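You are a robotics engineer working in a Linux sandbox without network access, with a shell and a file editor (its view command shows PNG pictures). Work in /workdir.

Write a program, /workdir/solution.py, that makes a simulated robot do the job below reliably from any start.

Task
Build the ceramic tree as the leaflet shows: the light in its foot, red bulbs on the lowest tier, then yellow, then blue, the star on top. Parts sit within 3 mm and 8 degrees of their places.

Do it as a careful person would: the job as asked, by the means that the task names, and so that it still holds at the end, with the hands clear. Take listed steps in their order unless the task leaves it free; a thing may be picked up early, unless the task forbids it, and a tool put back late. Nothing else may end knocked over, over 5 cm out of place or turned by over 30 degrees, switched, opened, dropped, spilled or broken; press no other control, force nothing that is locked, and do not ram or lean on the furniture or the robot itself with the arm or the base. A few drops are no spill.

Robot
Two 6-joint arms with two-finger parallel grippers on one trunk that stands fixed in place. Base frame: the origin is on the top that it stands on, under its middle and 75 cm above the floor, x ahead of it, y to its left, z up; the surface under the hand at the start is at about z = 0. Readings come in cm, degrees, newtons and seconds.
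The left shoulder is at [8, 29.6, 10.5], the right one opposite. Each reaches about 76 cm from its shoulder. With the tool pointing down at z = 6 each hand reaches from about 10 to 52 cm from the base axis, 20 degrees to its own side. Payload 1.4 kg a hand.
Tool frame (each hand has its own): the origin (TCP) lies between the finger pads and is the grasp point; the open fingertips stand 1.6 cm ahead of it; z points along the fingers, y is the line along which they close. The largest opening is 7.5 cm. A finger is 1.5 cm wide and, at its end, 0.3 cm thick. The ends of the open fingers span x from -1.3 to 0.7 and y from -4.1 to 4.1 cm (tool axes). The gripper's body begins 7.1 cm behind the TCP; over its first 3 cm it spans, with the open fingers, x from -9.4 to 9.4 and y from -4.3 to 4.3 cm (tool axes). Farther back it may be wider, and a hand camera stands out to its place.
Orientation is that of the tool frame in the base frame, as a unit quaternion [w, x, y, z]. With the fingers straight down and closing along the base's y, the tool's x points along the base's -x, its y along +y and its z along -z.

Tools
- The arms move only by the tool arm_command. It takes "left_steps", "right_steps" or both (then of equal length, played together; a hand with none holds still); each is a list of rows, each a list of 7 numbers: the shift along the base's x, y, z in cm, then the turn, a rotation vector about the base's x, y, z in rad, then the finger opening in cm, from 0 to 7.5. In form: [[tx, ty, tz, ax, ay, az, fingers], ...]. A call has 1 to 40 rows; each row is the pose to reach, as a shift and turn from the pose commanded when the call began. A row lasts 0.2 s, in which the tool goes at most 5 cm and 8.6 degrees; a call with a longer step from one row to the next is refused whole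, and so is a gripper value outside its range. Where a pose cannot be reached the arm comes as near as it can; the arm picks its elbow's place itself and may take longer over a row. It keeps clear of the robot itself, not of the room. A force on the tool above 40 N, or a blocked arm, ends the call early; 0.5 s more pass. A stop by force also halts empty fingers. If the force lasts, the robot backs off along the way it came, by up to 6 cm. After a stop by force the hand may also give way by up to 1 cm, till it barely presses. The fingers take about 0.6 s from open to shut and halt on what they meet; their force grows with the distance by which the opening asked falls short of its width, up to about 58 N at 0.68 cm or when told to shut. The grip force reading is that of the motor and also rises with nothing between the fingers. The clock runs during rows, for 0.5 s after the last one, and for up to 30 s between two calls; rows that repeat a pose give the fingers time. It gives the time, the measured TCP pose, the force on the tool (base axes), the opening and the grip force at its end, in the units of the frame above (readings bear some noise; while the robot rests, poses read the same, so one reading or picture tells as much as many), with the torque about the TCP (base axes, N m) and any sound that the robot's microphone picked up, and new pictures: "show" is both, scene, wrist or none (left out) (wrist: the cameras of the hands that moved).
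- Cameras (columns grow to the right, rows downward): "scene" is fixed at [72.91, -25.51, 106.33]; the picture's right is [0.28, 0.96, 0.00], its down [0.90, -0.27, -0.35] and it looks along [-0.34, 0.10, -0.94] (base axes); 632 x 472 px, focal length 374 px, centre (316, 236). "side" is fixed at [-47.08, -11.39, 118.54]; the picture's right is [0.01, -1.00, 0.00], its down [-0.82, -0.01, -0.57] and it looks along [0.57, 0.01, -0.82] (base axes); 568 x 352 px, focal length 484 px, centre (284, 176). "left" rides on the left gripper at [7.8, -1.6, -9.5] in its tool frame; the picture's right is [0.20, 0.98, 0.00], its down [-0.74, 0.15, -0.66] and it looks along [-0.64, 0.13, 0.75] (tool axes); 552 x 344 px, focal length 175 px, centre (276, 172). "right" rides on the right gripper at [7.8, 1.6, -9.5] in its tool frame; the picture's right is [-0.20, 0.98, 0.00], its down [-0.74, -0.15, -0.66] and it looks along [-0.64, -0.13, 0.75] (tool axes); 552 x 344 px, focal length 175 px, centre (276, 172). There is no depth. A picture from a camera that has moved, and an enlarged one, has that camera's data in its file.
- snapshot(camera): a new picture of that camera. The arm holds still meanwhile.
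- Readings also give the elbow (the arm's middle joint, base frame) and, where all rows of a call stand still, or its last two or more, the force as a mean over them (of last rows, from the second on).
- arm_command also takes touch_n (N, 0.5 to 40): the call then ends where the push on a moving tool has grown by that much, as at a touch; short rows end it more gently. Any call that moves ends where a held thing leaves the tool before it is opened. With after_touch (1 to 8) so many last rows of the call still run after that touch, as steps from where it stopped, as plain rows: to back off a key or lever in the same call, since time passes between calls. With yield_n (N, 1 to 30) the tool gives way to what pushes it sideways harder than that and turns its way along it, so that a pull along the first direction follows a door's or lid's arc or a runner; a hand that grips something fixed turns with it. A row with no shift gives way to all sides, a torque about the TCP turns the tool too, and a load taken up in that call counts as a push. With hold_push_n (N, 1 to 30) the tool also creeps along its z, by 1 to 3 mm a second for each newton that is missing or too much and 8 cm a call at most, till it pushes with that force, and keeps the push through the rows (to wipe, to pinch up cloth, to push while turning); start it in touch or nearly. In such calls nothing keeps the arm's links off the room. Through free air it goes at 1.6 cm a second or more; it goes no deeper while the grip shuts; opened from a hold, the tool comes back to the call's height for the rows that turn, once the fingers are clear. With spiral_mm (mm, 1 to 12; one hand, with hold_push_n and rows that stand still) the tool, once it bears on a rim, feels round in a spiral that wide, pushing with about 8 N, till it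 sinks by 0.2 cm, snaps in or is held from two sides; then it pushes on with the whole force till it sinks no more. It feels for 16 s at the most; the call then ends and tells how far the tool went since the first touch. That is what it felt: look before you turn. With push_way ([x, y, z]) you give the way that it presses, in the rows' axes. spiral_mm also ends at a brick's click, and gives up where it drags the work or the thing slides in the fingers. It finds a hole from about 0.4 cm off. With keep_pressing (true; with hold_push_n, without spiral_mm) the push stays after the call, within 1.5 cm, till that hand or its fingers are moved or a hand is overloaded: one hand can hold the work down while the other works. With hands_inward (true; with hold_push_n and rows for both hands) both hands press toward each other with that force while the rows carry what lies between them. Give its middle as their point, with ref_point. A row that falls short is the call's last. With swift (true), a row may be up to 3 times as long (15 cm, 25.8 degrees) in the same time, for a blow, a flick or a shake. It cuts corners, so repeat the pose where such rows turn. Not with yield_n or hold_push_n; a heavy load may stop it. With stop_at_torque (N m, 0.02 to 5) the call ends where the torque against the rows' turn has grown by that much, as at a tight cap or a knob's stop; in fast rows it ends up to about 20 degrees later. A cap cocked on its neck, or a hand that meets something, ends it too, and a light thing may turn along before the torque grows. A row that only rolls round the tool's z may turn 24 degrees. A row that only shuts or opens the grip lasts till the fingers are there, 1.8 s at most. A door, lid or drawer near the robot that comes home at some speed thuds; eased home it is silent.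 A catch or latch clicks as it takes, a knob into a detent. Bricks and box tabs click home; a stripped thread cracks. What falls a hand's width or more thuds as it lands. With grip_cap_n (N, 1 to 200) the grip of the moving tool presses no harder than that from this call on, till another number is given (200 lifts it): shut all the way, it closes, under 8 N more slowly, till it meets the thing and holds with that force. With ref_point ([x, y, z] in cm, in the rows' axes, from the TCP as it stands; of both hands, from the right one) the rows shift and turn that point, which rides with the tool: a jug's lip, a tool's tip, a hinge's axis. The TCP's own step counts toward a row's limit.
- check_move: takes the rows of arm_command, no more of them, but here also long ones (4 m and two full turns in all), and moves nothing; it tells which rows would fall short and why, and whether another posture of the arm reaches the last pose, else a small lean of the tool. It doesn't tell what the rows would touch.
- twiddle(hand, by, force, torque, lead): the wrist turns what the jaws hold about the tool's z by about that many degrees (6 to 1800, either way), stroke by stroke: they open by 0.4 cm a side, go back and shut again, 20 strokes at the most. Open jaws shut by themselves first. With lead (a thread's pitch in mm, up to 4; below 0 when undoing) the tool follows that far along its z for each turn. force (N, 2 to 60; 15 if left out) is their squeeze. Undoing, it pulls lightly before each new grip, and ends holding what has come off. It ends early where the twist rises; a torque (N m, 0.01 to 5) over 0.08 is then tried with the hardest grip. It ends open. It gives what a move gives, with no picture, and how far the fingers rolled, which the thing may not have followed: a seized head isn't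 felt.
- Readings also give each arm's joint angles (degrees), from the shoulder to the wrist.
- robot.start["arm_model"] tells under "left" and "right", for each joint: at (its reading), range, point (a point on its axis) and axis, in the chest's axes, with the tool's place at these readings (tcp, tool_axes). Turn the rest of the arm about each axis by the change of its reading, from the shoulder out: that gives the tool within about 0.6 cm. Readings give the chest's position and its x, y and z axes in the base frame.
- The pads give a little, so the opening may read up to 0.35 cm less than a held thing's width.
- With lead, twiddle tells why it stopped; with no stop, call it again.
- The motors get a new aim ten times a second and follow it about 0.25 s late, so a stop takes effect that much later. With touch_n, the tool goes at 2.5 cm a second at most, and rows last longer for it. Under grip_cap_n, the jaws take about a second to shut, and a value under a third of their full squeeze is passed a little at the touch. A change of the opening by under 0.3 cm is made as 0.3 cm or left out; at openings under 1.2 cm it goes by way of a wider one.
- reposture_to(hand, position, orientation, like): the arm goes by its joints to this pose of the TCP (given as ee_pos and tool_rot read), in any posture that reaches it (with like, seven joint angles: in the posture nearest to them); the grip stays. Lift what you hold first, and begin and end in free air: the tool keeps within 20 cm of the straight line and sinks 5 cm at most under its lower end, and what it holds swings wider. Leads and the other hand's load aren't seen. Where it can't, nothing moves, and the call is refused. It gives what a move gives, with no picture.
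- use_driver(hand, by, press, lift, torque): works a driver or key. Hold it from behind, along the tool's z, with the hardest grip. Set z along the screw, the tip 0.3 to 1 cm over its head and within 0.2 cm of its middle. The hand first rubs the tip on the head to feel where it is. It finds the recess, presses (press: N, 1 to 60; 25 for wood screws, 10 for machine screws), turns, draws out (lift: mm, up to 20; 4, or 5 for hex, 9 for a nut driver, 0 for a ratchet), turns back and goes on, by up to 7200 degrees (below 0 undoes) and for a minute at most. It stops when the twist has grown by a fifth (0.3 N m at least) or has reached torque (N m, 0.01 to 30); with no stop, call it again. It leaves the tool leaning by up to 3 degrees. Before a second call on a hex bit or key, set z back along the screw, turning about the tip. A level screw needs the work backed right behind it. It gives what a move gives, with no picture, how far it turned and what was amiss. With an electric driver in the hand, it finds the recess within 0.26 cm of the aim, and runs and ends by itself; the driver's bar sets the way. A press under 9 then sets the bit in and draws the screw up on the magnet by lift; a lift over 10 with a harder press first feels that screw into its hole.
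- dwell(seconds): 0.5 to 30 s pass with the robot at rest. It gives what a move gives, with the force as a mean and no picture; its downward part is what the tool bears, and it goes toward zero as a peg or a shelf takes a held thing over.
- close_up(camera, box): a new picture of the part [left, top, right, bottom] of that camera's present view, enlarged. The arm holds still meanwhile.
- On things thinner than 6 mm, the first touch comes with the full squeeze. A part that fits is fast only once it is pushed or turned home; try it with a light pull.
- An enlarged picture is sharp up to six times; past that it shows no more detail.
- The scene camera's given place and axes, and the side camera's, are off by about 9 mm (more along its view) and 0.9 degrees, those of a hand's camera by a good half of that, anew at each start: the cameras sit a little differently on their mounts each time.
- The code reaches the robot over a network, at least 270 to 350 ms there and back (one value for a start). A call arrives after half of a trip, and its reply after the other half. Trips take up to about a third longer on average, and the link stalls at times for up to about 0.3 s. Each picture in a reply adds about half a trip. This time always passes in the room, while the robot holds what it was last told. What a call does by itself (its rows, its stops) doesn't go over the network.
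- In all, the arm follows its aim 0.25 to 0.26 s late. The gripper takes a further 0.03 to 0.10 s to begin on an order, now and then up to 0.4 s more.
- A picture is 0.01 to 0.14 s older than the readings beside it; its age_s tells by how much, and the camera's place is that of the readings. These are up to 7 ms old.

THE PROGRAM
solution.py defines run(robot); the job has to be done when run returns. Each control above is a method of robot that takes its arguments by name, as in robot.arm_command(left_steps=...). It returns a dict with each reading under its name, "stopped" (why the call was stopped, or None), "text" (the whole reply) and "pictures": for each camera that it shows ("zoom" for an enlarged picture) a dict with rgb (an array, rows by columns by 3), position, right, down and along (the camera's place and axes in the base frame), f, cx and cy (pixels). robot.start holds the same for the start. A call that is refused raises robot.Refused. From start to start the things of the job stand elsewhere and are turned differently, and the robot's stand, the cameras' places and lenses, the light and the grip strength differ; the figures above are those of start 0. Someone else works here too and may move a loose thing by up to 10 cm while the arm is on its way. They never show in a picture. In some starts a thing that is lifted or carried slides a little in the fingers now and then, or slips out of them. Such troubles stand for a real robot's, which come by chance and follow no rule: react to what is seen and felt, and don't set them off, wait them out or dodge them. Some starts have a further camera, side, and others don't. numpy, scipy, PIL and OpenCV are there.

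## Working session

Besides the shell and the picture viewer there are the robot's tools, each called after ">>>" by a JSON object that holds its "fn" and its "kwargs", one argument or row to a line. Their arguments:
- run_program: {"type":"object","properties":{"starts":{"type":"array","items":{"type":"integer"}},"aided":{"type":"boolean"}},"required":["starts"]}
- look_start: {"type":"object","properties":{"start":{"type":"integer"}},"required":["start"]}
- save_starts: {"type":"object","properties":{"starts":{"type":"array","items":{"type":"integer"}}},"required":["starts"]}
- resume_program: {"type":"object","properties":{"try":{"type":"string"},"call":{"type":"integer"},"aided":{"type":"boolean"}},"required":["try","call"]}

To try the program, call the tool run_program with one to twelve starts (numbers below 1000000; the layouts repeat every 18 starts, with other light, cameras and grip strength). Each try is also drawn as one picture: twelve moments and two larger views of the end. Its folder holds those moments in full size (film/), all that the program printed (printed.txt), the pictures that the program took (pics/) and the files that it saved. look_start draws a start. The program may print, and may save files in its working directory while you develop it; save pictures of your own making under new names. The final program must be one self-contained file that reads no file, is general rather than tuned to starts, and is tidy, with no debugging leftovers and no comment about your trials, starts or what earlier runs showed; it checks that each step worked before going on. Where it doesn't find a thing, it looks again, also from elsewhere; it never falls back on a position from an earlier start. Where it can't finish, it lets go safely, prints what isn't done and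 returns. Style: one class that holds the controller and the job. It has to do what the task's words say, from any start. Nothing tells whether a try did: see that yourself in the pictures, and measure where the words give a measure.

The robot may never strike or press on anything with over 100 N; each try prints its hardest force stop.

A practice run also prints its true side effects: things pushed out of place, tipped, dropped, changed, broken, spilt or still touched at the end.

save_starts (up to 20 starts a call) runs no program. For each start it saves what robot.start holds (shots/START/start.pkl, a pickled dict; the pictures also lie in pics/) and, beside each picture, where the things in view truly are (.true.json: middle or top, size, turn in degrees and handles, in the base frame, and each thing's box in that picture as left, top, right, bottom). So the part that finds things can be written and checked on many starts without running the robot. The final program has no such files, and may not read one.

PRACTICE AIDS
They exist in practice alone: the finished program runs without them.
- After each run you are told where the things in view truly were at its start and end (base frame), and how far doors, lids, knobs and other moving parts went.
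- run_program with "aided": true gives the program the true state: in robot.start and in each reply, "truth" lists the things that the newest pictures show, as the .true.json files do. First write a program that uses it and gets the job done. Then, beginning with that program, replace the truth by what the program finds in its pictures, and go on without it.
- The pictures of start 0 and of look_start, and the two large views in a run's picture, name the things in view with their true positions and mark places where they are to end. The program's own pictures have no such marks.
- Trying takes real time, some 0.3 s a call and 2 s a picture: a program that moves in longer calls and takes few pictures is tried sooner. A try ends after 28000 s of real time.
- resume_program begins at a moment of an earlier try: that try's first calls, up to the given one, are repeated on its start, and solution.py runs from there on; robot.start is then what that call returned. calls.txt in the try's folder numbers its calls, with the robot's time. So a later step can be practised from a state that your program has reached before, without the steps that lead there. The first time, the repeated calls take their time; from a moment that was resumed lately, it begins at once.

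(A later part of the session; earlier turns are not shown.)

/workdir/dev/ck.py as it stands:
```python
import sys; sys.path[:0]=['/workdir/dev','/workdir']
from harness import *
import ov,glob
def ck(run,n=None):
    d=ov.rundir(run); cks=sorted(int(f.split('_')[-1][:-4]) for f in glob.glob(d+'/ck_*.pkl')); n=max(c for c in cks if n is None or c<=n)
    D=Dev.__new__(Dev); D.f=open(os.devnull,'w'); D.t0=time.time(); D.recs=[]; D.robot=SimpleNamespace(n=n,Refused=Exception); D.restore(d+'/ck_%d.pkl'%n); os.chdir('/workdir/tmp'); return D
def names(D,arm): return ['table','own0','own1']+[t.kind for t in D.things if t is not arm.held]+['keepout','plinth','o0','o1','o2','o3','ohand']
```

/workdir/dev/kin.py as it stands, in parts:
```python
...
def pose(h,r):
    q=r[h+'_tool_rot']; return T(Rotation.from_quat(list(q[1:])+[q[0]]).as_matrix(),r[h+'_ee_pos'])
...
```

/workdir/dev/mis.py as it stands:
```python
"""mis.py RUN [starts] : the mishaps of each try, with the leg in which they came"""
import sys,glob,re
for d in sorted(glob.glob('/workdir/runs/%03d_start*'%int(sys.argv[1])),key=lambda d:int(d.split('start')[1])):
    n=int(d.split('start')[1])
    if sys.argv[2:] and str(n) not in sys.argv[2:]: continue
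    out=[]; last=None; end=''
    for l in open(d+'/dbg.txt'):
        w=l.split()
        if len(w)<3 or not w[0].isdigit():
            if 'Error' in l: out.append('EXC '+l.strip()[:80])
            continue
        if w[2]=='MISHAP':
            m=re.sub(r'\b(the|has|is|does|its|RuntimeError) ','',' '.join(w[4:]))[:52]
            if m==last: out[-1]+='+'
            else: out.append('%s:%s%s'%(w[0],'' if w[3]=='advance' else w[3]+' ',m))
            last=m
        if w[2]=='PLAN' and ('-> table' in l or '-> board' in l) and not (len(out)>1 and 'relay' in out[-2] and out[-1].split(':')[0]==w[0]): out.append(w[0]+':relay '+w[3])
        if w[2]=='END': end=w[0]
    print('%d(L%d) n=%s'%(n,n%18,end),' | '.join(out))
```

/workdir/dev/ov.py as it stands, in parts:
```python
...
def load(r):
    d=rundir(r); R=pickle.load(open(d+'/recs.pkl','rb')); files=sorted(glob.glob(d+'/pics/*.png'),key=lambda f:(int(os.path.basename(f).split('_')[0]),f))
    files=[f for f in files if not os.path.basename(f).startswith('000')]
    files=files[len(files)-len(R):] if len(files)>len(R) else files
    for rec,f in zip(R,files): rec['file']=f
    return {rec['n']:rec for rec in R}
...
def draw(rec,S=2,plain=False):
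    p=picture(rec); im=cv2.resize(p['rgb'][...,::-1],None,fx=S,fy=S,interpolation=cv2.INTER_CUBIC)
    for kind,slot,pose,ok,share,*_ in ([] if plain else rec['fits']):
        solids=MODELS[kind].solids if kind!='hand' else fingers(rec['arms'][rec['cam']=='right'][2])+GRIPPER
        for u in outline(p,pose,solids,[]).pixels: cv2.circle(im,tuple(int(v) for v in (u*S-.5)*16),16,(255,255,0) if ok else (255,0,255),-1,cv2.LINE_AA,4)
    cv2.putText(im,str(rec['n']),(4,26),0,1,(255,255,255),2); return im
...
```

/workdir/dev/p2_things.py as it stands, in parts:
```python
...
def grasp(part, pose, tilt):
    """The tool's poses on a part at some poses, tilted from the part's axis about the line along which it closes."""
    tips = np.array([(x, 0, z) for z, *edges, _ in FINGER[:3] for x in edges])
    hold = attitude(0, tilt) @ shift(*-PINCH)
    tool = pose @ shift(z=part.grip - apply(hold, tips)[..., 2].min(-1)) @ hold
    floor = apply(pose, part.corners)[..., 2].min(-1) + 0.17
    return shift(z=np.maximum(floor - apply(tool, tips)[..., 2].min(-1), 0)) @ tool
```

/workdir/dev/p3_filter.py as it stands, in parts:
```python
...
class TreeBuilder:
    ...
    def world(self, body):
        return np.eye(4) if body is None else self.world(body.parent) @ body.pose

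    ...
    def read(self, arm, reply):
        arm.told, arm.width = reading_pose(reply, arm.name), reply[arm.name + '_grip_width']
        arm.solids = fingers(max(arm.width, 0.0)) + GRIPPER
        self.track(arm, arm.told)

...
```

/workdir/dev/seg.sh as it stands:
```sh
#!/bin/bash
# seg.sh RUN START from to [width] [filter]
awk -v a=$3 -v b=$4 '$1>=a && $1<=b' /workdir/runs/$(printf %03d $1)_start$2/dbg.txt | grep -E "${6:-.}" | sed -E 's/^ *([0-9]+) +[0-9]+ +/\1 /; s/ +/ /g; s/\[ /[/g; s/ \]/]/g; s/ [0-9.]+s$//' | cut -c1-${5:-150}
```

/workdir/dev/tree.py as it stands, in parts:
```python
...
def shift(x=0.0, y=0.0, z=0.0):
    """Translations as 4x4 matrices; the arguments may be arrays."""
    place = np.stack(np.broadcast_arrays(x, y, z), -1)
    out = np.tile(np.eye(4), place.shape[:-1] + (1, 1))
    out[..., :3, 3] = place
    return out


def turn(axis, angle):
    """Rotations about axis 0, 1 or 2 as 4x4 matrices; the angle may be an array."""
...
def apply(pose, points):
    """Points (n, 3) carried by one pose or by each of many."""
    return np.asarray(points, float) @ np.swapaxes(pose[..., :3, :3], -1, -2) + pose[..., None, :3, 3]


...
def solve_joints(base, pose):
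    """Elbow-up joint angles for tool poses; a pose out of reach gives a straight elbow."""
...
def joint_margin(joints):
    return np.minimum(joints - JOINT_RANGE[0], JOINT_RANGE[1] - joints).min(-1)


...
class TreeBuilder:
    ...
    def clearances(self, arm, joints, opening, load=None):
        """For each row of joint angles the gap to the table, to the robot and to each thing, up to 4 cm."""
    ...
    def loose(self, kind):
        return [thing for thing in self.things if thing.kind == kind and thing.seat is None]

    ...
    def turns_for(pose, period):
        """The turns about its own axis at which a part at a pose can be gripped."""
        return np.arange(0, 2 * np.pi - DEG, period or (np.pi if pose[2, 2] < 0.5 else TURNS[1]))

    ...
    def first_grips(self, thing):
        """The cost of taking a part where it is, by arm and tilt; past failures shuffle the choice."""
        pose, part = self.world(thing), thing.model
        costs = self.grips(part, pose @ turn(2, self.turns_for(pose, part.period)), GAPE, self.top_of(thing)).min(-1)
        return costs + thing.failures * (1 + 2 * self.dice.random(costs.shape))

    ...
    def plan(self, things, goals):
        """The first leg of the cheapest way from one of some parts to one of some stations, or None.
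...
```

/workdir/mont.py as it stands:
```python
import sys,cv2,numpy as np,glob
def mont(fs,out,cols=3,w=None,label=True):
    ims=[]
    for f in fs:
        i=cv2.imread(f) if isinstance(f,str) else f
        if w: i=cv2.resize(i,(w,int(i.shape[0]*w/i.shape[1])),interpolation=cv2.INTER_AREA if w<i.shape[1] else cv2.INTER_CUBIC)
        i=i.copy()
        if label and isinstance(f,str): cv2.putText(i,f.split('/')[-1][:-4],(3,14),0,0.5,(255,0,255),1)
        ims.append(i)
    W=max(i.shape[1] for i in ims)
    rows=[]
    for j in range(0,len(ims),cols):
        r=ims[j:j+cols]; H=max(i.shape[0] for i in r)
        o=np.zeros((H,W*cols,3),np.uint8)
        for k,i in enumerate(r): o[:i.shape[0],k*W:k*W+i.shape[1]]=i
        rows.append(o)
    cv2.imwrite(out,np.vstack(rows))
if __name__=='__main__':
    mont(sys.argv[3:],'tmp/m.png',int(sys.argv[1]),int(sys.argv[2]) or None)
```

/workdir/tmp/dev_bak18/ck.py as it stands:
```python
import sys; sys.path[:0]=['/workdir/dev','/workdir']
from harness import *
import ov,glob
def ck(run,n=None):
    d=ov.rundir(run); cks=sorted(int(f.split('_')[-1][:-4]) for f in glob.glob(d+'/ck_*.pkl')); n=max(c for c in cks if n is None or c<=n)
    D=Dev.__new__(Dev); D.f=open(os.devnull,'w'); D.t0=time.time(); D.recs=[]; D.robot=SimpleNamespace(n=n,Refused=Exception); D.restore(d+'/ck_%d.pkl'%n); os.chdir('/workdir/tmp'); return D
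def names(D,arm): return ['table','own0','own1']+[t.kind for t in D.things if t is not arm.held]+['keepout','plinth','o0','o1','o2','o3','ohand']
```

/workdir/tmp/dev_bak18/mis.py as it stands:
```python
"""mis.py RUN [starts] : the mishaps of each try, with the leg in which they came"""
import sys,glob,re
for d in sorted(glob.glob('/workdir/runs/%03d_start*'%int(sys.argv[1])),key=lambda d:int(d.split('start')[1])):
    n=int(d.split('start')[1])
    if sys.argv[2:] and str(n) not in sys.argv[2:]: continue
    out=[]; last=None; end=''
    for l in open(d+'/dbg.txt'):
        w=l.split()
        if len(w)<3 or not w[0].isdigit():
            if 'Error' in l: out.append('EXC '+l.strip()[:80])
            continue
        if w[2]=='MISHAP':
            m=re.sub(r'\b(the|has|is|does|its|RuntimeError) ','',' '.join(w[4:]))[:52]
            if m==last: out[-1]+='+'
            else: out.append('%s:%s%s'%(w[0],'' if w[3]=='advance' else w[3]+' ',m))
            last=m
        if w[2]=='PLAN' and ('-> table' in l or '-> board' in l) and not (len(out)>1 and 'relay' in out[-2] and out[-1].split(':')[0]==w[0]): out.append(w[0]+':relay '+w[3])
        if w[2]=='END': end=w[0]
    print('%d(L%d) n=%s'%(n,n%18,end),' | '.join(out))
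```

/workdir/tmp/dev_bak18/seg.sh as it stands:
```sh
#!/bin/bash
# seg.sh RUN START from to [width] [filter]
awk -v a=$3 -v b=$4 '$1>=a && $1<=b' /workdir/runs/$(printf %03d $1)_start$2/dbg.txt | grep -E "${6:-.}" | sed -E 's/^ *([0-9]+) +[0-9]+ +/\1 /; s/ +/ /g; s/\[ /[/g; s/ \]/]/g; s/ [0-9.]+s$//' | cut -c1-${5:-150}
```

```bash
cd /workdir; python3 dev/mis.py 19 | cut -c1-900; grep -A14 Traceback runs/019_start36/dbg.txt | tail -8; bash dev/seg.sh 19 36 60 110 150 'PLAN|MISHAP|REL|TEXT'
```

```text
36(L0) n=108 86:right hand not see work+ | 96:relay large | 101:right hand lost sight of work | 102:relay large | 107:Refused row 1 steps farther than a row can; nothing  | EXC AttributeError: 'NoneType' object has no attribute 'model'
37(L1) n=464 
38(L2) n=648 94:explore LookupError no small tier to be seen | 94:relay foot | 102:fingers have missed foot | 103:relay foot | 451:right hand lost sight of work+ | 503:small tier not go into place | 504:relay small | 531:right hand not see work+ | 558:relay small+ | 587:relay small+ | 612:relay small+
39(L3) n=362 177:right hand lost sight of work+ | 185:relay red | 303:relay yellow | 316:left hand not see work+ | 319:relay yellow+ | 322:relay yellow+ | 325:relay yellow+ | 328:relay yellow+ | 331:relay yellow+ | 334:relay yellow+ | 337:relay yellow+ | 340:relay yellow+ | 343:relay yellow+ | 346:relay yellow+ | 349:relay yellow+ | 352:relay yellow++
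40(L4) n=499 
43(L7) n=560 70:right arm was stopped: stopped in row 7 (right hand) | 422:right hand lost sight of work+ | 428:relay blue+ | 452:relay blue
44(L8) n=489 
45(L9) n=440 381:relay blue | 394:left hand not see work+ | 397:relay blue+ | 400:relay blue+ | 403:relay blue+ | 406:relay blue+ | 409:relay blue+ | 412:relay blue+ | 415:relay blue+ | 418:relay blue+ | 421:relay blue+ | 424:relay blue+ | 427:relay blue+ | 430:relay blue++
46(L10) n=432 93:relay foot | 147:relay large | 260:red bulb not go into place | 430:LookupError no yellow bulb can be brought to place++
48(L12) n=648 381:left hand not see work+ | 386:relay small++ | 558:relay tip
49(L13) n=185 185:LookupError no red bulb can be brought to place++
50(L14) n=527 405:right hand lost sight of work+ | 413:relay blue
  File "/workdir/dev/tree.py", line 1757, in build
    self.work_through()
    ~~~~~~~~~~~~~~~~~^^
  File "/workdir/dev/tree.py", line 1732, in work_through
    trouble = self.attempt(self.advance, *self.undone()[0])
  File "/workdir/dev/harness.py", line 65, in attempt
    with contextlib.redirect_stdout(io.StringIO()): t=super().attempt(step,*a)
                                                      ~~~~~~~~~~~~~~~^^^^^^^^^
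60 REL aligned [0.04 0.01 1.7] tilt [-0.12 0.31] yaw 0.0 sd [0.04 0.02 0.04] host [39.54 -22.05 -0.01] ht 0.0
61 REL down [0.11 0.04 0.07] tilt [-0.05 0.26] yaw 0.0 sd [0.09 0.06 0.08] host [39.54 -22.05 -0.01] ht 0.0
64 REL released [0.02 0.07 0.16] tilt [0.14 -0.09] yaw 0.0 sd [0.08 0.03 0.09] host [39.54 -22.05 -0.01] ht 0.1
64 PLAN large tier [69.4 -40.7 -0.] right tilt 52 cost 4.4 -> foot 0 [39.5 -22. 4.]
86 MISHAP advance RuntimeError the right hand does not see its work
86 PLAN large tier [26.9 -46.9 35.1] right tilt 99 cost 1.9 -> foot 0 [39.5 -21.9 4.]
96 MISHAP advance RuntimeError the right hand does not see its work
96 PLAN large tier [27.2 -47.1 34.6] right tilt 99 cost 9.9 -> table None [40. -40. 0.]
101 MISHAP advance RuntimeError the right hand has lost sight of its work
102 PLAN large tier [40. -40.2 4.3] right tilt 99 cost 9.9 -> table None [40. -40. 0.]
106 REL aligned [-0.32 0.1 0.29] tilt [0.45 -0.31] yaw -0.2 sd [0.52 0.43 0.07] host [0. 0. 0.] ht 0.0
107 REL down [-0.21 0.08 0.02] tilt [0.1 -0.07] yaw 0.0 sd [0.52 0.44 0.09] host [0. 0. 0.] ht 0.0
107 MISHAP advance Refused row 1 steps farther than a row can; nothing moved
```

```bash
cd /workdir && bash dev/seg.sh 19 36 72 108 170 | cut -c1-170; python3 dev/ov.py 19:36 3 620 76 77 78 81 84 99 2>&1 | tail -1
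```

```text
72 pic right f248 large:0.76/1
73 alight [-0.09 0.16 -0.16] miss [-0.09 -0.05 -0.29] F [0. -0. 0.] w 5.17
74 pic right f266 large:0.67/0
75 grip -> 3.57 34.9
76 slide [0. -0. 6.] miss [-0.94 0.3 -2.51] F [-4. 0. -4.] w 3.57
77 pic right f265 large:0.76/0
78 route right [48.7 -31.9 15.8] [-16. 13. 92. 44. -45. -44.] miss [0.56 -0.23 0.41]
79 pic right f174 large:0.68/0 tip:0.64/3 yellow:1.00/0 red:1.00/0
80 pic right f174 large:0.68/0 tip:0.64/0 yellow:1.00/0 red:1.00/0
81 pic right f174 large:0.69/0 !tip:0.61/0 yellow:1.00/0 red:1.00/0
82 route right [25.7 -45.6 40.7] [-36. -24. 72. 68. 4. -0.] miss [-0.02 0.65 0.22]
85 route left [35.9 -15.3 13.1] [-55. 27. 81. 23. 4. 3.] miss [-0.42 0.35 -0.17]
86 pic left f306 foot:0.99/1 medium:0.77/1 light:0.90/2 yellow:1.00/1 red:0.87/0 blue:1.00/0 blue:1.00/1
86 MISHAP advance RuntimeError the right hand does not see its work
86 PLAN large tier [26.9 -46.9 35.1] right tilt 99 cost 1.9 -> foot 0 [39.5 -21.9 4.]
87 route left [30.9 33.8 41.2] [8. -25. 74. 64. -2. -1.] miss [0.09 -0.44 0.66]
88 route right [47.4 -32.3 15.4] [-17. 9. 98. 40. -44. -43.] miss [-0.41 -0.4 0.02]
89 pic right f174 large:0.70/0 tip:0.68/1 light:0.93/0 yellow:1.00/0 red:1.00/0 red:0.85/0 blue:0.86/0
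90 pic right f174 large:0.69/0 tip:0.66/0 light:1.00/0 yellow:1.00/0 red:1.00/0 red:0.85/0 blue:0.93/0
91 pic right f174 large:0.71/0 tip:0.68/0 light:1.00/0 yellow:1.00/0 red:1.00/0 red:0.85/0 blue:0.79/0
92 route right [26. -45.8 40.2] [-36. -24. 74. 67. 5. -1.] miss [0.21 0.45 -0.25]
95 route left [36.3 -15.7 13.3] [-55. 28. 79. 24. 4. 4.] miss [0.02 0.02 0.01]
96 pic left f289 foot:0.97/0 medium:0.76/0 light:0.90/1 yellow:1.00/1 red:1.00/0 blue:1.00/0 blue:1.00/0
96 MISHAP advance RuntimeError the right hand does not see its work
96 PLAN large tier [27.2 -47.1 34.6] right tilt 99 cost 9.9 -> table None [40. -40. 0.]
97 route left [30.9 34.5 40.4] [11. -26. 77. 63. 0. 0.] miss [0.11 0.34 -0.09]
98 route right [39. -40.1 10.] [-31. -10. 130. 18. -35. -30.] miss [-0.43 0.07 0.13]
99 pic right f174 large:0.75/0 foot:0.85/0 !medium:0.47/0 !light:0.61/0
100 slide [0.42 -0.05 -3.71] miss [-0.02 -0.22 0.09] F [-0. -1. -2.] w 3.57
101 pic right f263 !large:0.60/0 !large:0.60/0 !large:0.60/0 foot:0.73/0 !medium:0.59/0
101 MISHAP advance RuntimeError the right hand has lost sight of its work
102 slide [-0. 0. 4.] miss [0.05 0.05 -0.3] F [-0. 0. -4.] w 3.57
102 PLAN large tier [40. -40.2 4.3] right tilt 99 cost 9.9 -> table None [40. -40. 0.]
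103 route right [39.5 -40.2 10.] [-29. -9. 129. 18. -33. -32.] miss [0.07 -0.06 0.18]
104 pic right f174 large:0.72/0 foot:0.91/0 !medium:0.47/0 !light:0.53/0
105 slide [-0.06 0.08 -3.73] miss [-0.26 0.12 -0.07] F [-0. -0. -3.] w 3.57
106 pic right f263 large:0.64/0 foot:0.83/1 medium:0.70/0
106 REL aligned [-0.32 0.1 0.29] tilt [0.45 -0.31] yaw -0.2 sd [0.52 0.43 0.07] host [0. 0. 0.] ht 0.0
107 slide [0. -0. -0.49] miss [0.07 -0.01 0.21] F [-2. -0. -1.] w 3.57
107 REL down [-0.21 0.08 0.02] tilt [0.1 -0.07] yaw 0.0 sd [0.52 0.44 0.09] host [0. 0. 0.] ht 0.0
107 MISHAP advance Refused row 1 steps farther than a row can; nothing moved
108 slide [0. -0. 4.] miss [0.63 -0.04 -0.3] F [-1. 0. -0.] w 5.19
108 Traceback (most recent call last):
108 leaflet [54.7 -7.4 0.] yaw 45 tilt 0.2 seen 0 sd [0.94 0.62 0.75]
108 large tier [39.99 -39.6 3.71] yaw 16 tilt 5.6 seen 22 sd [0.54 0.52 0.44]
108 medium tier [58.91 -23.74 -0.] yaw 45 tilt 0.0 seen 18 sd [0.4 0.56 0.42]
108 tip [40.12 -2.8 -0.] yaw 0 tilt 0.0 seen 15 sd [0.54 0.39 0.48]
108 foot [39.44 -21.97 -0.] yaw 38 tilt 0.1 seen 26 sd [16.09 0.48 0.4]
108 light [39.51 -21.91 4.47] yaw 38 tilt 0.1 seen 21 sd [16.09 0.49 0.4]
108 yellow bulb [45.17 -5.44 -0.] yaw -0 tilt 0.2 seen 15 sd [0.1 0.39 0.5]
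108 yellow bulb [49.79 -16.3 -0.02] yaw 0 tilt 0.2 seen 12 sd [0.1 0.4 0.52]
108 yellow bulb [53.59 -10.46 -0.] yaw -0 tilt 0.2 seen 5 sd [0.1 0.4 0.54]
108 red bulb [37.94 3.16 -0.] yaw 0 tilt 0.2 seen 13 sd [0.1 0.39 0.47]
108 red bulb [51.98 -35.24 -0.] yaw -0 tilt 0.0 seen 12 sd [0.1 0.46 0.53]
108 blue bulb [48.86 -7.98 0.01] yaw -0 tilt 0.3 seen 15 sd [0.1 0.39 0.51]
108 blue bulb [51.09 -29.17 0.] yaw -0 tilt 0.1 seen 10 sd [0.1 0.44 0.52]
108 blue bulb [47.73 -13.16 -0.] yaw 0 tilt 0.1 seen 16 sd [0.1 0.4 0.51]
108 small tier [6.26 11.72 0.] yaw 46 tilt 0.0 seen 10 sd [0.39 0.38 0.39]
108 star [21.09 -1.17 0.7] yaw 43 tilt 0.4 seen 5 sd [1.09 0.4 0.4]
108 yellow bulb [11.18 5.82 -0.] yaw 0 tilt 0.1 seen 6 sd [0.1 0.38 0.39]
108 red bulb [38.91 13.39 0.] yaw -0 tilt 0.1 seen 2 sd [0.1 0.4 0.48]
108 red bulb [21.77 -16.74 0.] yaw -0 tilt 0.1 seen 2 sd [0.1 0.41 0.42]
108 board [21.12 -1.23 0.06] yaw -47 tilt 0.0 seen 8 sd [0.41 0.4 0.4]
108 blue bulb [22.28 -24.74 -0.] yaw -0 tilt 0.0 seen 0 sd [0.1 0.44 0.44]
108 left [0.38 0.64 -0.97 -1.54 -1.22 5.17] sd [0.42 0.31 0.6 0.58 0.27 0.27] cam [0.04 -0.35 0.4 -0.13 0.22 0.85]
108 right [0.49 -0.28 0.25 -2.24 1.26 0.74] sd [0.42 0.27 0.38 0.38 0.2 0.26] cam [-0.11 -0.07 -0.57 0.74 -0.34 0.06]
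108 END robot time 259 clock 181
KeyError: 76
```

```bash
cd /workdir && cat > dev/lost.py <<'E'
"""lost.py RUN : the pictures just before each loss of sight"""
import sys,glob
for d in sorted(glob.glob('/workdir/runs/%03d_start*'%int(sys.argv[1]))):
    L=open(d+'/dbg.txt').read().split('\n'); c=0; plan=''
    for i,l in enumerate(L):
        if ' PLAN ' in l: plan=' '.join(l.split()[3:])
        if 'MISHAP' in l and ('sight' in l or 'not see' in l or 'not where' in l or 'not stayed' in l) and c<3:
            c+=1; p=[x for x in L[max(0,i-6):i] if ' pic ' in x][-1:]
            print(d.split('start')[1],plan[:75],'::',*[x.split()[0]+' '+' '.join(x.split()[3:9]) for x in p])
E
python3 dev/lost.py 19
```

```text
36 large tier [ 69.4 -40.7 -0. ] right tilt 52 cost 4.4 -> foot 0 [ 39.5 -22.  :: 86 left f306 foot:0.99/1 medium:0.77/1 light:0.90/2 yellow:1.00/1
36 large tier [ 26.9 -46.9 35.1] right tilt 99 cost 1.9 -> foot 0 [ 39.5 -21.9 :: 96 left f289 foot:0.97/0 medium:0.76/0 light:0.90/1 yellow:1.00/1
36 large tier [ 27.2 -47.1 34.6] right tilt 99 cost 9.9 -> table None [ 40. -4 :: 101 right f263 !large:0.60/0 !large:0.60/0 !large:0.60/0 foot:0.73/0
38 small tier [ 6.1 10.3 0. ] right tilt 30 cost 3.4 -> medium tier 0 [ 40. -3 :: 451 right f412 !small:0.62/25 !small:0.61/16 0.2s
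38 small tier [6.1 9.8 0. ] right tilt 30 cost 4.5 -> medium tier 0 [ 40. -39. :: 460 right f400 !small:0.57/9 !small:0.61/9 0.2s
38 small tier [24. 12. -0.] right tilt 22 cost 6.4 -> medium tier 0 [ 39. -40. :: 528 right f174 small:0.86/0 !large:0.25/1 !foot:0.33/0 !medium:0.15/2
39 red bulb [10.4 0. 0. ] right tilt 0 cost 3.8 -> large tier 2 [ 36.6 -31.9 4 :: 177 right f485 !large:0.58/0 !large:0.60/0 red:0.76/0 blue:1.00/0
39 red bulb [ 36.6 -31.9 10.1] right tilt 99 cost 1.4 -> large tier 2 [ 36.6 - :: 184 right f487 !large:0.57/0 !large:0.57/0 red:0.86/0 blue:1.00/0
39 yellow bulb [14.6 -1. 0.6] left tilt -75 cost 19.4 -> table None [29.7 8.5  :: 316 left f174 tip:0.88/1 blue:1.00/0 blue:0.93/0 blue:1.00/0
43 blue bulb [ 30.2 -21.9 0. ] right tilt 38 cost 6.9 -> small tier 3 [ 46.3 - :: 422 right f567 !small:0.55/0 !small:0.37/5 blue:1.00/0 blue:1.00/0
43 blue bulb [ 46.3 -19. 18.5] right tilt 99 cost 3.8 -> small tier 3 [ 46.3 - :: 427 right f567 !small:0.55/1 !small:0.46/2 blue:1.00/0 blue:1.00/1
43 blue bulb [27.8 -6.2 0.7] right tilt 38 cost 9.0 -> small tier 3 [ 46.3 -19 :: 451 right f567 !small:0.50/1 !small:0.41/1 blue:1.00/1 blue:1.00/1
45 blue bulb [14.8 -3.4 0.6] left tilt -90 cost 19.3 -> table None [29.6 8.9 0 :: 394 left f174 tip:0.92/0 star:1.00/0 board:0.97/1 0.2s
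45 blue bulb [29.6 8.9 4.2] left tilt 99 cost 14.0 -> table None [32.9 5.6 0.6 :: 397 left f174 tip:0.94/0 star:0.98/0 board:0.89/0 0.5s
45 blue bulb [33. 5.6 5. ] left tilt 99 cost 13.7 -> table None [29.6 12.9 0.6 :: 400 left f174 tip:0.93/0 board:0.94/0 0.3s
48 small tier [23.5 40.7 0. ] left tilt 38 cost 5.3 -> medium tier 0 [36.9 -2. :: 381 left f174 !small:0.55/0 !small:0.53/0 !small:0.53/0 medium:0.79/0
48 small tier [37. -2.6 17.9] left tilt 99 cost 1.5 -> medium tier 0 [36.9 -2. :: 386 left f174 !small:0.55/0 !small:0.56/0 !small:0.41/1 medium:0.74/0
48 tip [45.8 11.9 -0. ] left tilt 45 cost 3.7 -> small tier 0 [36.9 -2.5 16. ] :: 548 right f368 small:0.84/1 large:0.75/0 medium:0.86/0 star:0.96/0
50 blue bulb [ 45.9 -29.4 -0. ] right tilt 45 cost 11.8 -> small tier 3 [ 40.7 :: 405 right f530 !small:0.60/0 !small:0.53/2 blue:1.00/1 blue:1.00/0
50 blue bulb [ 40.7 -25.5 18.6] right tilt 99 cost 3.0 -> small tier 3 [ 40.7  :: 412 right f537 !small:0.55/0 !small:0.51/2 blue:1.00/0 blue:1.00/0
```

```bash
cd /workdir && python3 - <<'E'
import sys; sys.path[:0]=['/workdir/dev','/workdir']
import ov
from mont import mont
ims=[]
for r,n in (('19:36',79),('19:38',451),('19:38',528),('19:39',177),('19:39',316),('19:43',422),('19:48',381),('19:50',405),('19:36',101)):
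    ims.append(ov.draw(ov.load(r)[n]))
mont(ims,'tmp/m.png',3,620)
E
```

```text
(no output)
```

View /workdir/tmp/m.png

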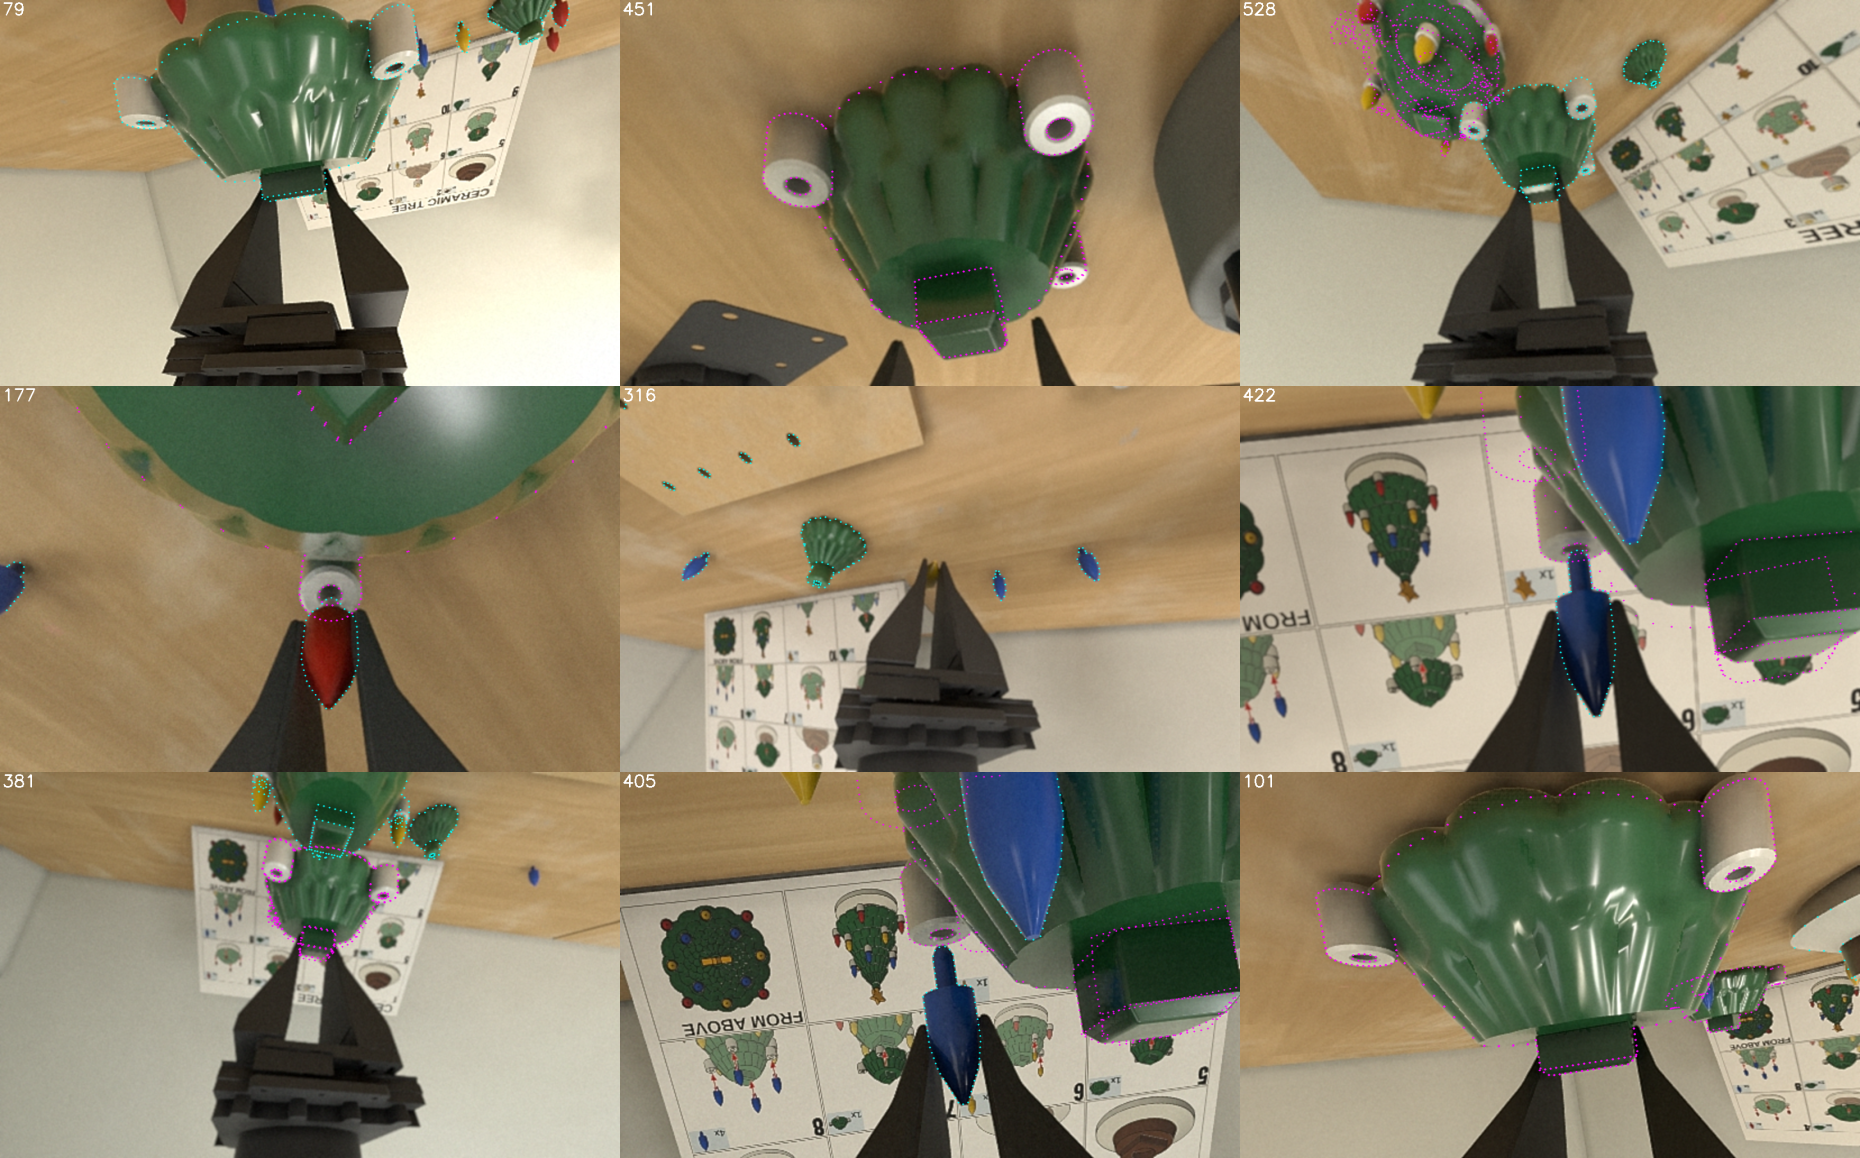

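```bash
cd /workdir && bash dev/seg.sh 19 38 94 103 150 'PLAN|MISHAP|grip|pic|alight' | cut -c1-150; bash dev/seg.sh 19 38 461 532 150 'PLAN|MISHAP|REL|TEXT|grip|route' | head -34; cat > /tmp/t.py <<'E'
import sys; sys.path[:0]=['/workdir/dev']
from ck import *
for run,n,k in (('19:46',430,'yellow bulb'),('19:49',185,'red bulb')):
    D=ck(run,n); t=D.loose(k)[0]; pose=D.world(t); part=t.model
    print(run,[(x.pose[:3,3]) for x in D.loose(k)],D.first_grips(t).min(1))
    P=grasp(part,pose@turn(2,D.turns_for(pose,0)),TILTS[:,None])
    for arm in D.arms:
        J=solve_joints(arm.base,P); J2=solve_joints(arm.base,shift(z=4.07)@P); ok=(np.minimum(joint_margin(J-arm.errors[:6]),joint_margin(J2-arm.errors[:6]))>1.5*DEG)&(apply(P,[arm.camera.pose[:3,3]])[...,0,2]>1)
        if not ok.any(): continue
        C=D.clearances(arm,J[ok],2.8); N=names(D,arm); idx=np.argwhere(ok)
        for b in np.argsort(-C[1:].min(0))[:4]: print('  ',arm.name,TILTS[idx[b][0]]/DEG,idx[b][1],[(N[i],round(C[i,b],2)) for i in np.argsort(C[:,b])[:3]])
E
python3 /tmp/t.py | sed 's/np.float64//g'
```

```text
94 pic right f174 large:0.79/1 medium:0.92/3 light:1.00/1
94 MISHAP explore LookupError no small tier is to be seen
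94 PLAN foot [22.8 -31.4 -0.] right tilt 7 cost 2.9 -> table [40. -40. 0.]
96 pic right f174 foot:0.95/1 !large:0.45/1 medium:0.72/4 light:0.73/0 yellow:1.00/0 yellow:1.00/0 yellow:1.00/0 blue:1.00/0
98 pic right f343 foot:0.93/1 blue:1.00/1
99 alight [0.16 -0.08 -1.3] miss [0.1 0.06 0.09] F [-0. -1. 1.] w 6.2
100 pic right f322 foot:0.93/1 blue:1.00/0
101 grip -> 4.89 53.8
102 MISHAP advance RuntimeError the fingers have missed the foot
103 PLAN foot [22.8 -31.4 0.] right tilt 7 cost 4.2 -> table [40. -40. 0.]
461 PLAN small tier [6.3 9.4 0.] right tilt 30 cost 6.6 -> medium tier 0 [40. -39.9 12.4]
462 route right [6.7 9.2 11.5] [83. 17. 88. 60. -27. -60.] miss [0.15 -0.05 0.02]
468 grip -> 2.05 31.9
472 route right [34.5 -48.5 23.7] [-32. 2. 78. 71. 1. -3.] miss [-0.23 0.16 0.19]
474 route right [39. -40.2 23.5] [-19. 4. 77. 71. -7. -14.] miss [0.12 -0.08 0.14]
477 REL aligned [-0.07 -0.02 2.22] tilt [0.18 -0.09] yaw -0.0 sd [0.2 0.16 0.14] host [39. -40.24 8.38] ht 0.6
478 REL down [0.22 -0.06 0.91] tilt [-1.92 0.57] yaw -0.1 sd [0.2 0.16 0.15] host [39. -40.24 8.38] ht 0.6
481 REL aligned [-0.03 -0.03 2.15] tilt [-0.09 0.13] yaw 0.1 sd [0.2 0.16 0.14] host [39. -40.24 8.38] ht 0.6
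482 REL down [0.28 -0.03 0.91] tilt [-1.95 0.63] yaw 0.0 sd [0.2 0.16 0.15] host [39. -40.24 8.38] ht 0.6
489 REL aligned [0.05 0.02 2.18] tilt [-0.02 0.01] yaw 0.2 sd [0.2 0.16 0.14] host [39. -40.24 8.38] ht 0.6
490 REL down [0.28 -0.02 0.93] tilt [-1.62 0.41] yaw 0.2 sd [0.2 0.16 0.15] host [39. -40.24 8.38] ht 0.6
495 REL aligned [0.06 -0.21 2.] tilt [0.11 0.05] yaw -0.2 sd [0.2 0.16 0.15] host [39. -40.24 8.38] ht 0.6
496 REL down [0.33 -0.36 0.95] tilt [-1.88 0.62] yaw -0.4 sd [0.2 0.16 0.15] host [39. -40.24 8.38] ht 0.6
501 REL aligned [0.19 -0.02 1.89] tilt [0.02 -0.31] yaw 0.3 sd [0.21 0.16 0.15] host [39. -40.24 8.38] ht 0.6
502 REL down [0.41 -0.07 0.95] tilt [-1.89 0.2] yaw 0.3 sd [0.21 0.16 0.15] host [39. -40.24 8.38] ht 0.6
503 MISHAP advance RuntimeError the small tier does not go into its place
504 PLAN small tier [39.5 -40.3 18.8] right tilt 99 cost 9.4 -> table None [24. 12. 0.]
506 route right [23.8 11.6 9.3] [68. 23. 86. 42. 5. 7.] miss [-0.08 -0.29 -0.07]
509 REL aligned [-0.01 0.04 0.59] tilt [-0.15 -0.45] yaw -0.1 sd [0.27 0.29 0.19] host [0. 0. 0.] ht 0.0
510 REL down [-0.01 0.02 -0.09] tilt [-0.23 -0.35] yaw -0.1 sd [0.27 0.29 0.19] host [0. 0. 0.] ht 0.0
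513 REL released [-0.03 0.04 -0.08] tilt [-0.05 -0.7] yaw 0.0 sd [0.13 0.13 0.16] host [0. 0. 0.] ht 0.0
513 PLAN small tier [24. 12. -0.] right tilt 22 cost 6.4 -> medium tier 0 [39. -40.3 12.4]
514 route right [24. 11.8 11.9] [68. 29. 70. 58. 4. 7.] miss [0.08 -0.1 0.42]
522 grip -> 2.05 32.1
525 route right [39.7 -29.5 23.3] [1. 8. 71. 79. 2. 5.] miss [0.02 0.43 0.14]
529 route right [26. -46.6 40.5] [-39. -25. 75. 65. 1. 0.] miss [0.05 0.04 -0.25]
531 MISHAP advance RuntimeError the right hand does not see its work
531 PLAN small tier [28.7 -48.9 36.7] right tilt 99 cost 9.3 -> table None [24. 12. 0.]
19:46 [array([45.2 , 29.11,  0.48])] [inf inf]
   left 82.5 0 [('table', (0.02)), ('yellow bulb', (0.8)), ('blue bulb', (1.12))]
   left 90.0 0 [('table', (0.03)), ('medium tier', (0.14)), ('yellow bulb', (0.23))]
19:49 [array([12.49, 23.32,  0.6 ])] [inf inf]
   left 67.5 0 [('tip', (-1.35)), ('own0', (-1.34)), ('own1', (-0.1))]
   left 59.99999999999999 0 [('tip', (-1.61)), ('own0', (-0.7)), ('keepout', (-0.02))]
   left 75.0 0 [('own0', (-1.85)), ('tip', (-0.82)), ('own1', (-0.25))]
   left 52.5 0 [('tip', (-2.19)), ('table', (-0.09)), ('keepout', (-0.04))]
   right -37.5 1 [('plinth', (-1.62)), ('table', (-1.25)), ('keepout', (0.29))]
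   right -45.0 1 [('plinth', (-2.01)), ('table', (0.22)), ('keepout', (0.37))]
   right -52.5 1 [('plinth', (-2.15)), ('table', (0.22)), ('keepout', (0.3))]
   right -59.99999999999999 1 [('plinth', (-2.49)), ('table', (0.22)), ('keepout', (0.24))]
```

```bash
cd /workdir && bash dev/seg.sh 19 38 440 482 200 'pic|alight|slide|REL|PLAN' | cut -c1-200 | head -50; python3 dev/ov.py 19:38 3 620 473 475 477 526 -527 531
```

```text
441 pic right f174 large:0.92/0 foot:1.00/1 !medium:0.61/0 tip:0.83/2 yellow:1.00/0 yellow:0.92/2 red:1.00/0 yellow:1.00/0 blue:1.00/0
443 pic right f174 tip:0.89/1
445 pic right f174
447 pic right f174 star:1.00/3 small:0.68/3 0.1s +small[6.1 10.3 0.]
447 PLAN small tier [6.1 10.3 0.] right tilt 30 cost 3.4 -> medium tier 0 [40. -39.9 12.4]
449 pic right f174 small:0.88/26
450 slide [0.23 -0.52 -4.52] miss [0.13 -0.22 -0.03] F [0. -2. -1.] w 3.68
451 pic right f412 !small:0.62/25 !small:0.61/16
452 slide [0. -0. 4.] miss [0.06 0.03 -0.15] F [-0. -0. -0.] w 3.68
452 PLAN small tier [6.1 9.8 0.] right tilt 30 cost 4.5 -> medium tier 0 [40. -39.9 12.4]
454 pic right f174 small:0.81/16
455 slide [-0.14 -0.28 -4.63] miss [-0.3 0.06 0.35] F [0. 0. 1.] w 3.68
456 pic right f394 small:0.66/17
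457 slide [0.43 -0.26 -0.01] miss [-0.03 -0.03 -0.06] F [0. 1. 0.] w 3.68
458 pic right f405 small:0.68/21
459 alight [0.24 0.01 -1.15] miss [0.13 0.14 0.06] F [0. -1. 0.] w 3.68
460 pic right f400 !small:0.57/9 !small:0.61/9
461 slide [0. -0. 4.] miss [0.13 0.02 -0.24] F [0. -0. -0.] w 3.68
461 PLAN small tier [6.3 9.4 0.] right tilt 30 cost 6.6 -> medium tier 0 [40. -39.9 12.4]
463 pic right f174 small:0.82/6
464 slide [-0.29 0.09 -4.53] miss [-0.15 -0.04 0.21] F [1. 1. 1.] w 3.68
465 pic right f400 small:0.68/10
466 alight [0.14 0.03 -1.4] miss [0.05 -0.01 0.18] F [0. 0. -0.] w 3.68
467 pic right f403 small:0.64/7
469 slide [0. 0. 6.] miss [0.1 -0.04 -0.62] F [0. 0. -1.] w 2.05
470 pic right f401 small:0.72/2
473 pic right f174 !medium:0.24/8 medium:0.68/4 small:0.93/0 !star:0.47/0
475 pic right f262 small:0.91/1 !medium:0.36/2 !tip:0.38/7 !yellow:0.11/0 !yellow:0.00/0
476 alight [-0.2 0.07 -3.73] miss [-0.01 -0.07 0.18] F [1. -1. -0.] w 2.05
477 pic right f398 small:0.95/0 !medium:0.14/1 !yellow:0.09/0 !yellow:0.12/0 !star:0.57/1
477 REL aligned [-0.07 -0.02 2.22] tilt [0.18 -0.09] yaw -0.0 sd [0.2 0.16 0.14] host [39. -40.24 8.38] ht 0.6
478 slide [-0. 0. -2.42] miss [0.1 0.03 1.1] F [-0. -0. 4.] w 2.05
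478 REL down [0.22 -0.06 0.91] tilt [-1.92 0.57] yaw -0.1 sd [0.2 0.16 0.15] host [39. -40.24 8.38] ht 0.6
479 slide [-0. 0. 1.2] miss [-0.04 -0.01 0.] F [0. -1. -0.] w 2.05
480 alight [-0.01 0.01 -0.06] miss [-0.02 -0.02 0.08] F [0. -0. -1.] w 2.05
481 pic right f398 small:0.94/0 !medium:0.14/0 !yellow:0.08/0 !yellow:0.12/0 !star:0.57/1
481 REL aligned [-0.03 -0.03 2.15] tilt [-0.09 0.13] yaw 0.1 sd [0.2 0.16 0.14] host [39. -40.24 8.38] ht 0.6
482 slide [-0. 0. -2.35] miss [0.14 0.05 1.1] F [-0. -1. 4.] w 2.05
482 REL down [0.28 -0.03 0.91] tilt [-1.95 0.63] yaw 0.0 sd [0.2 0.16 0.15] host [39. -40.24 8.38] ht 0.6
```

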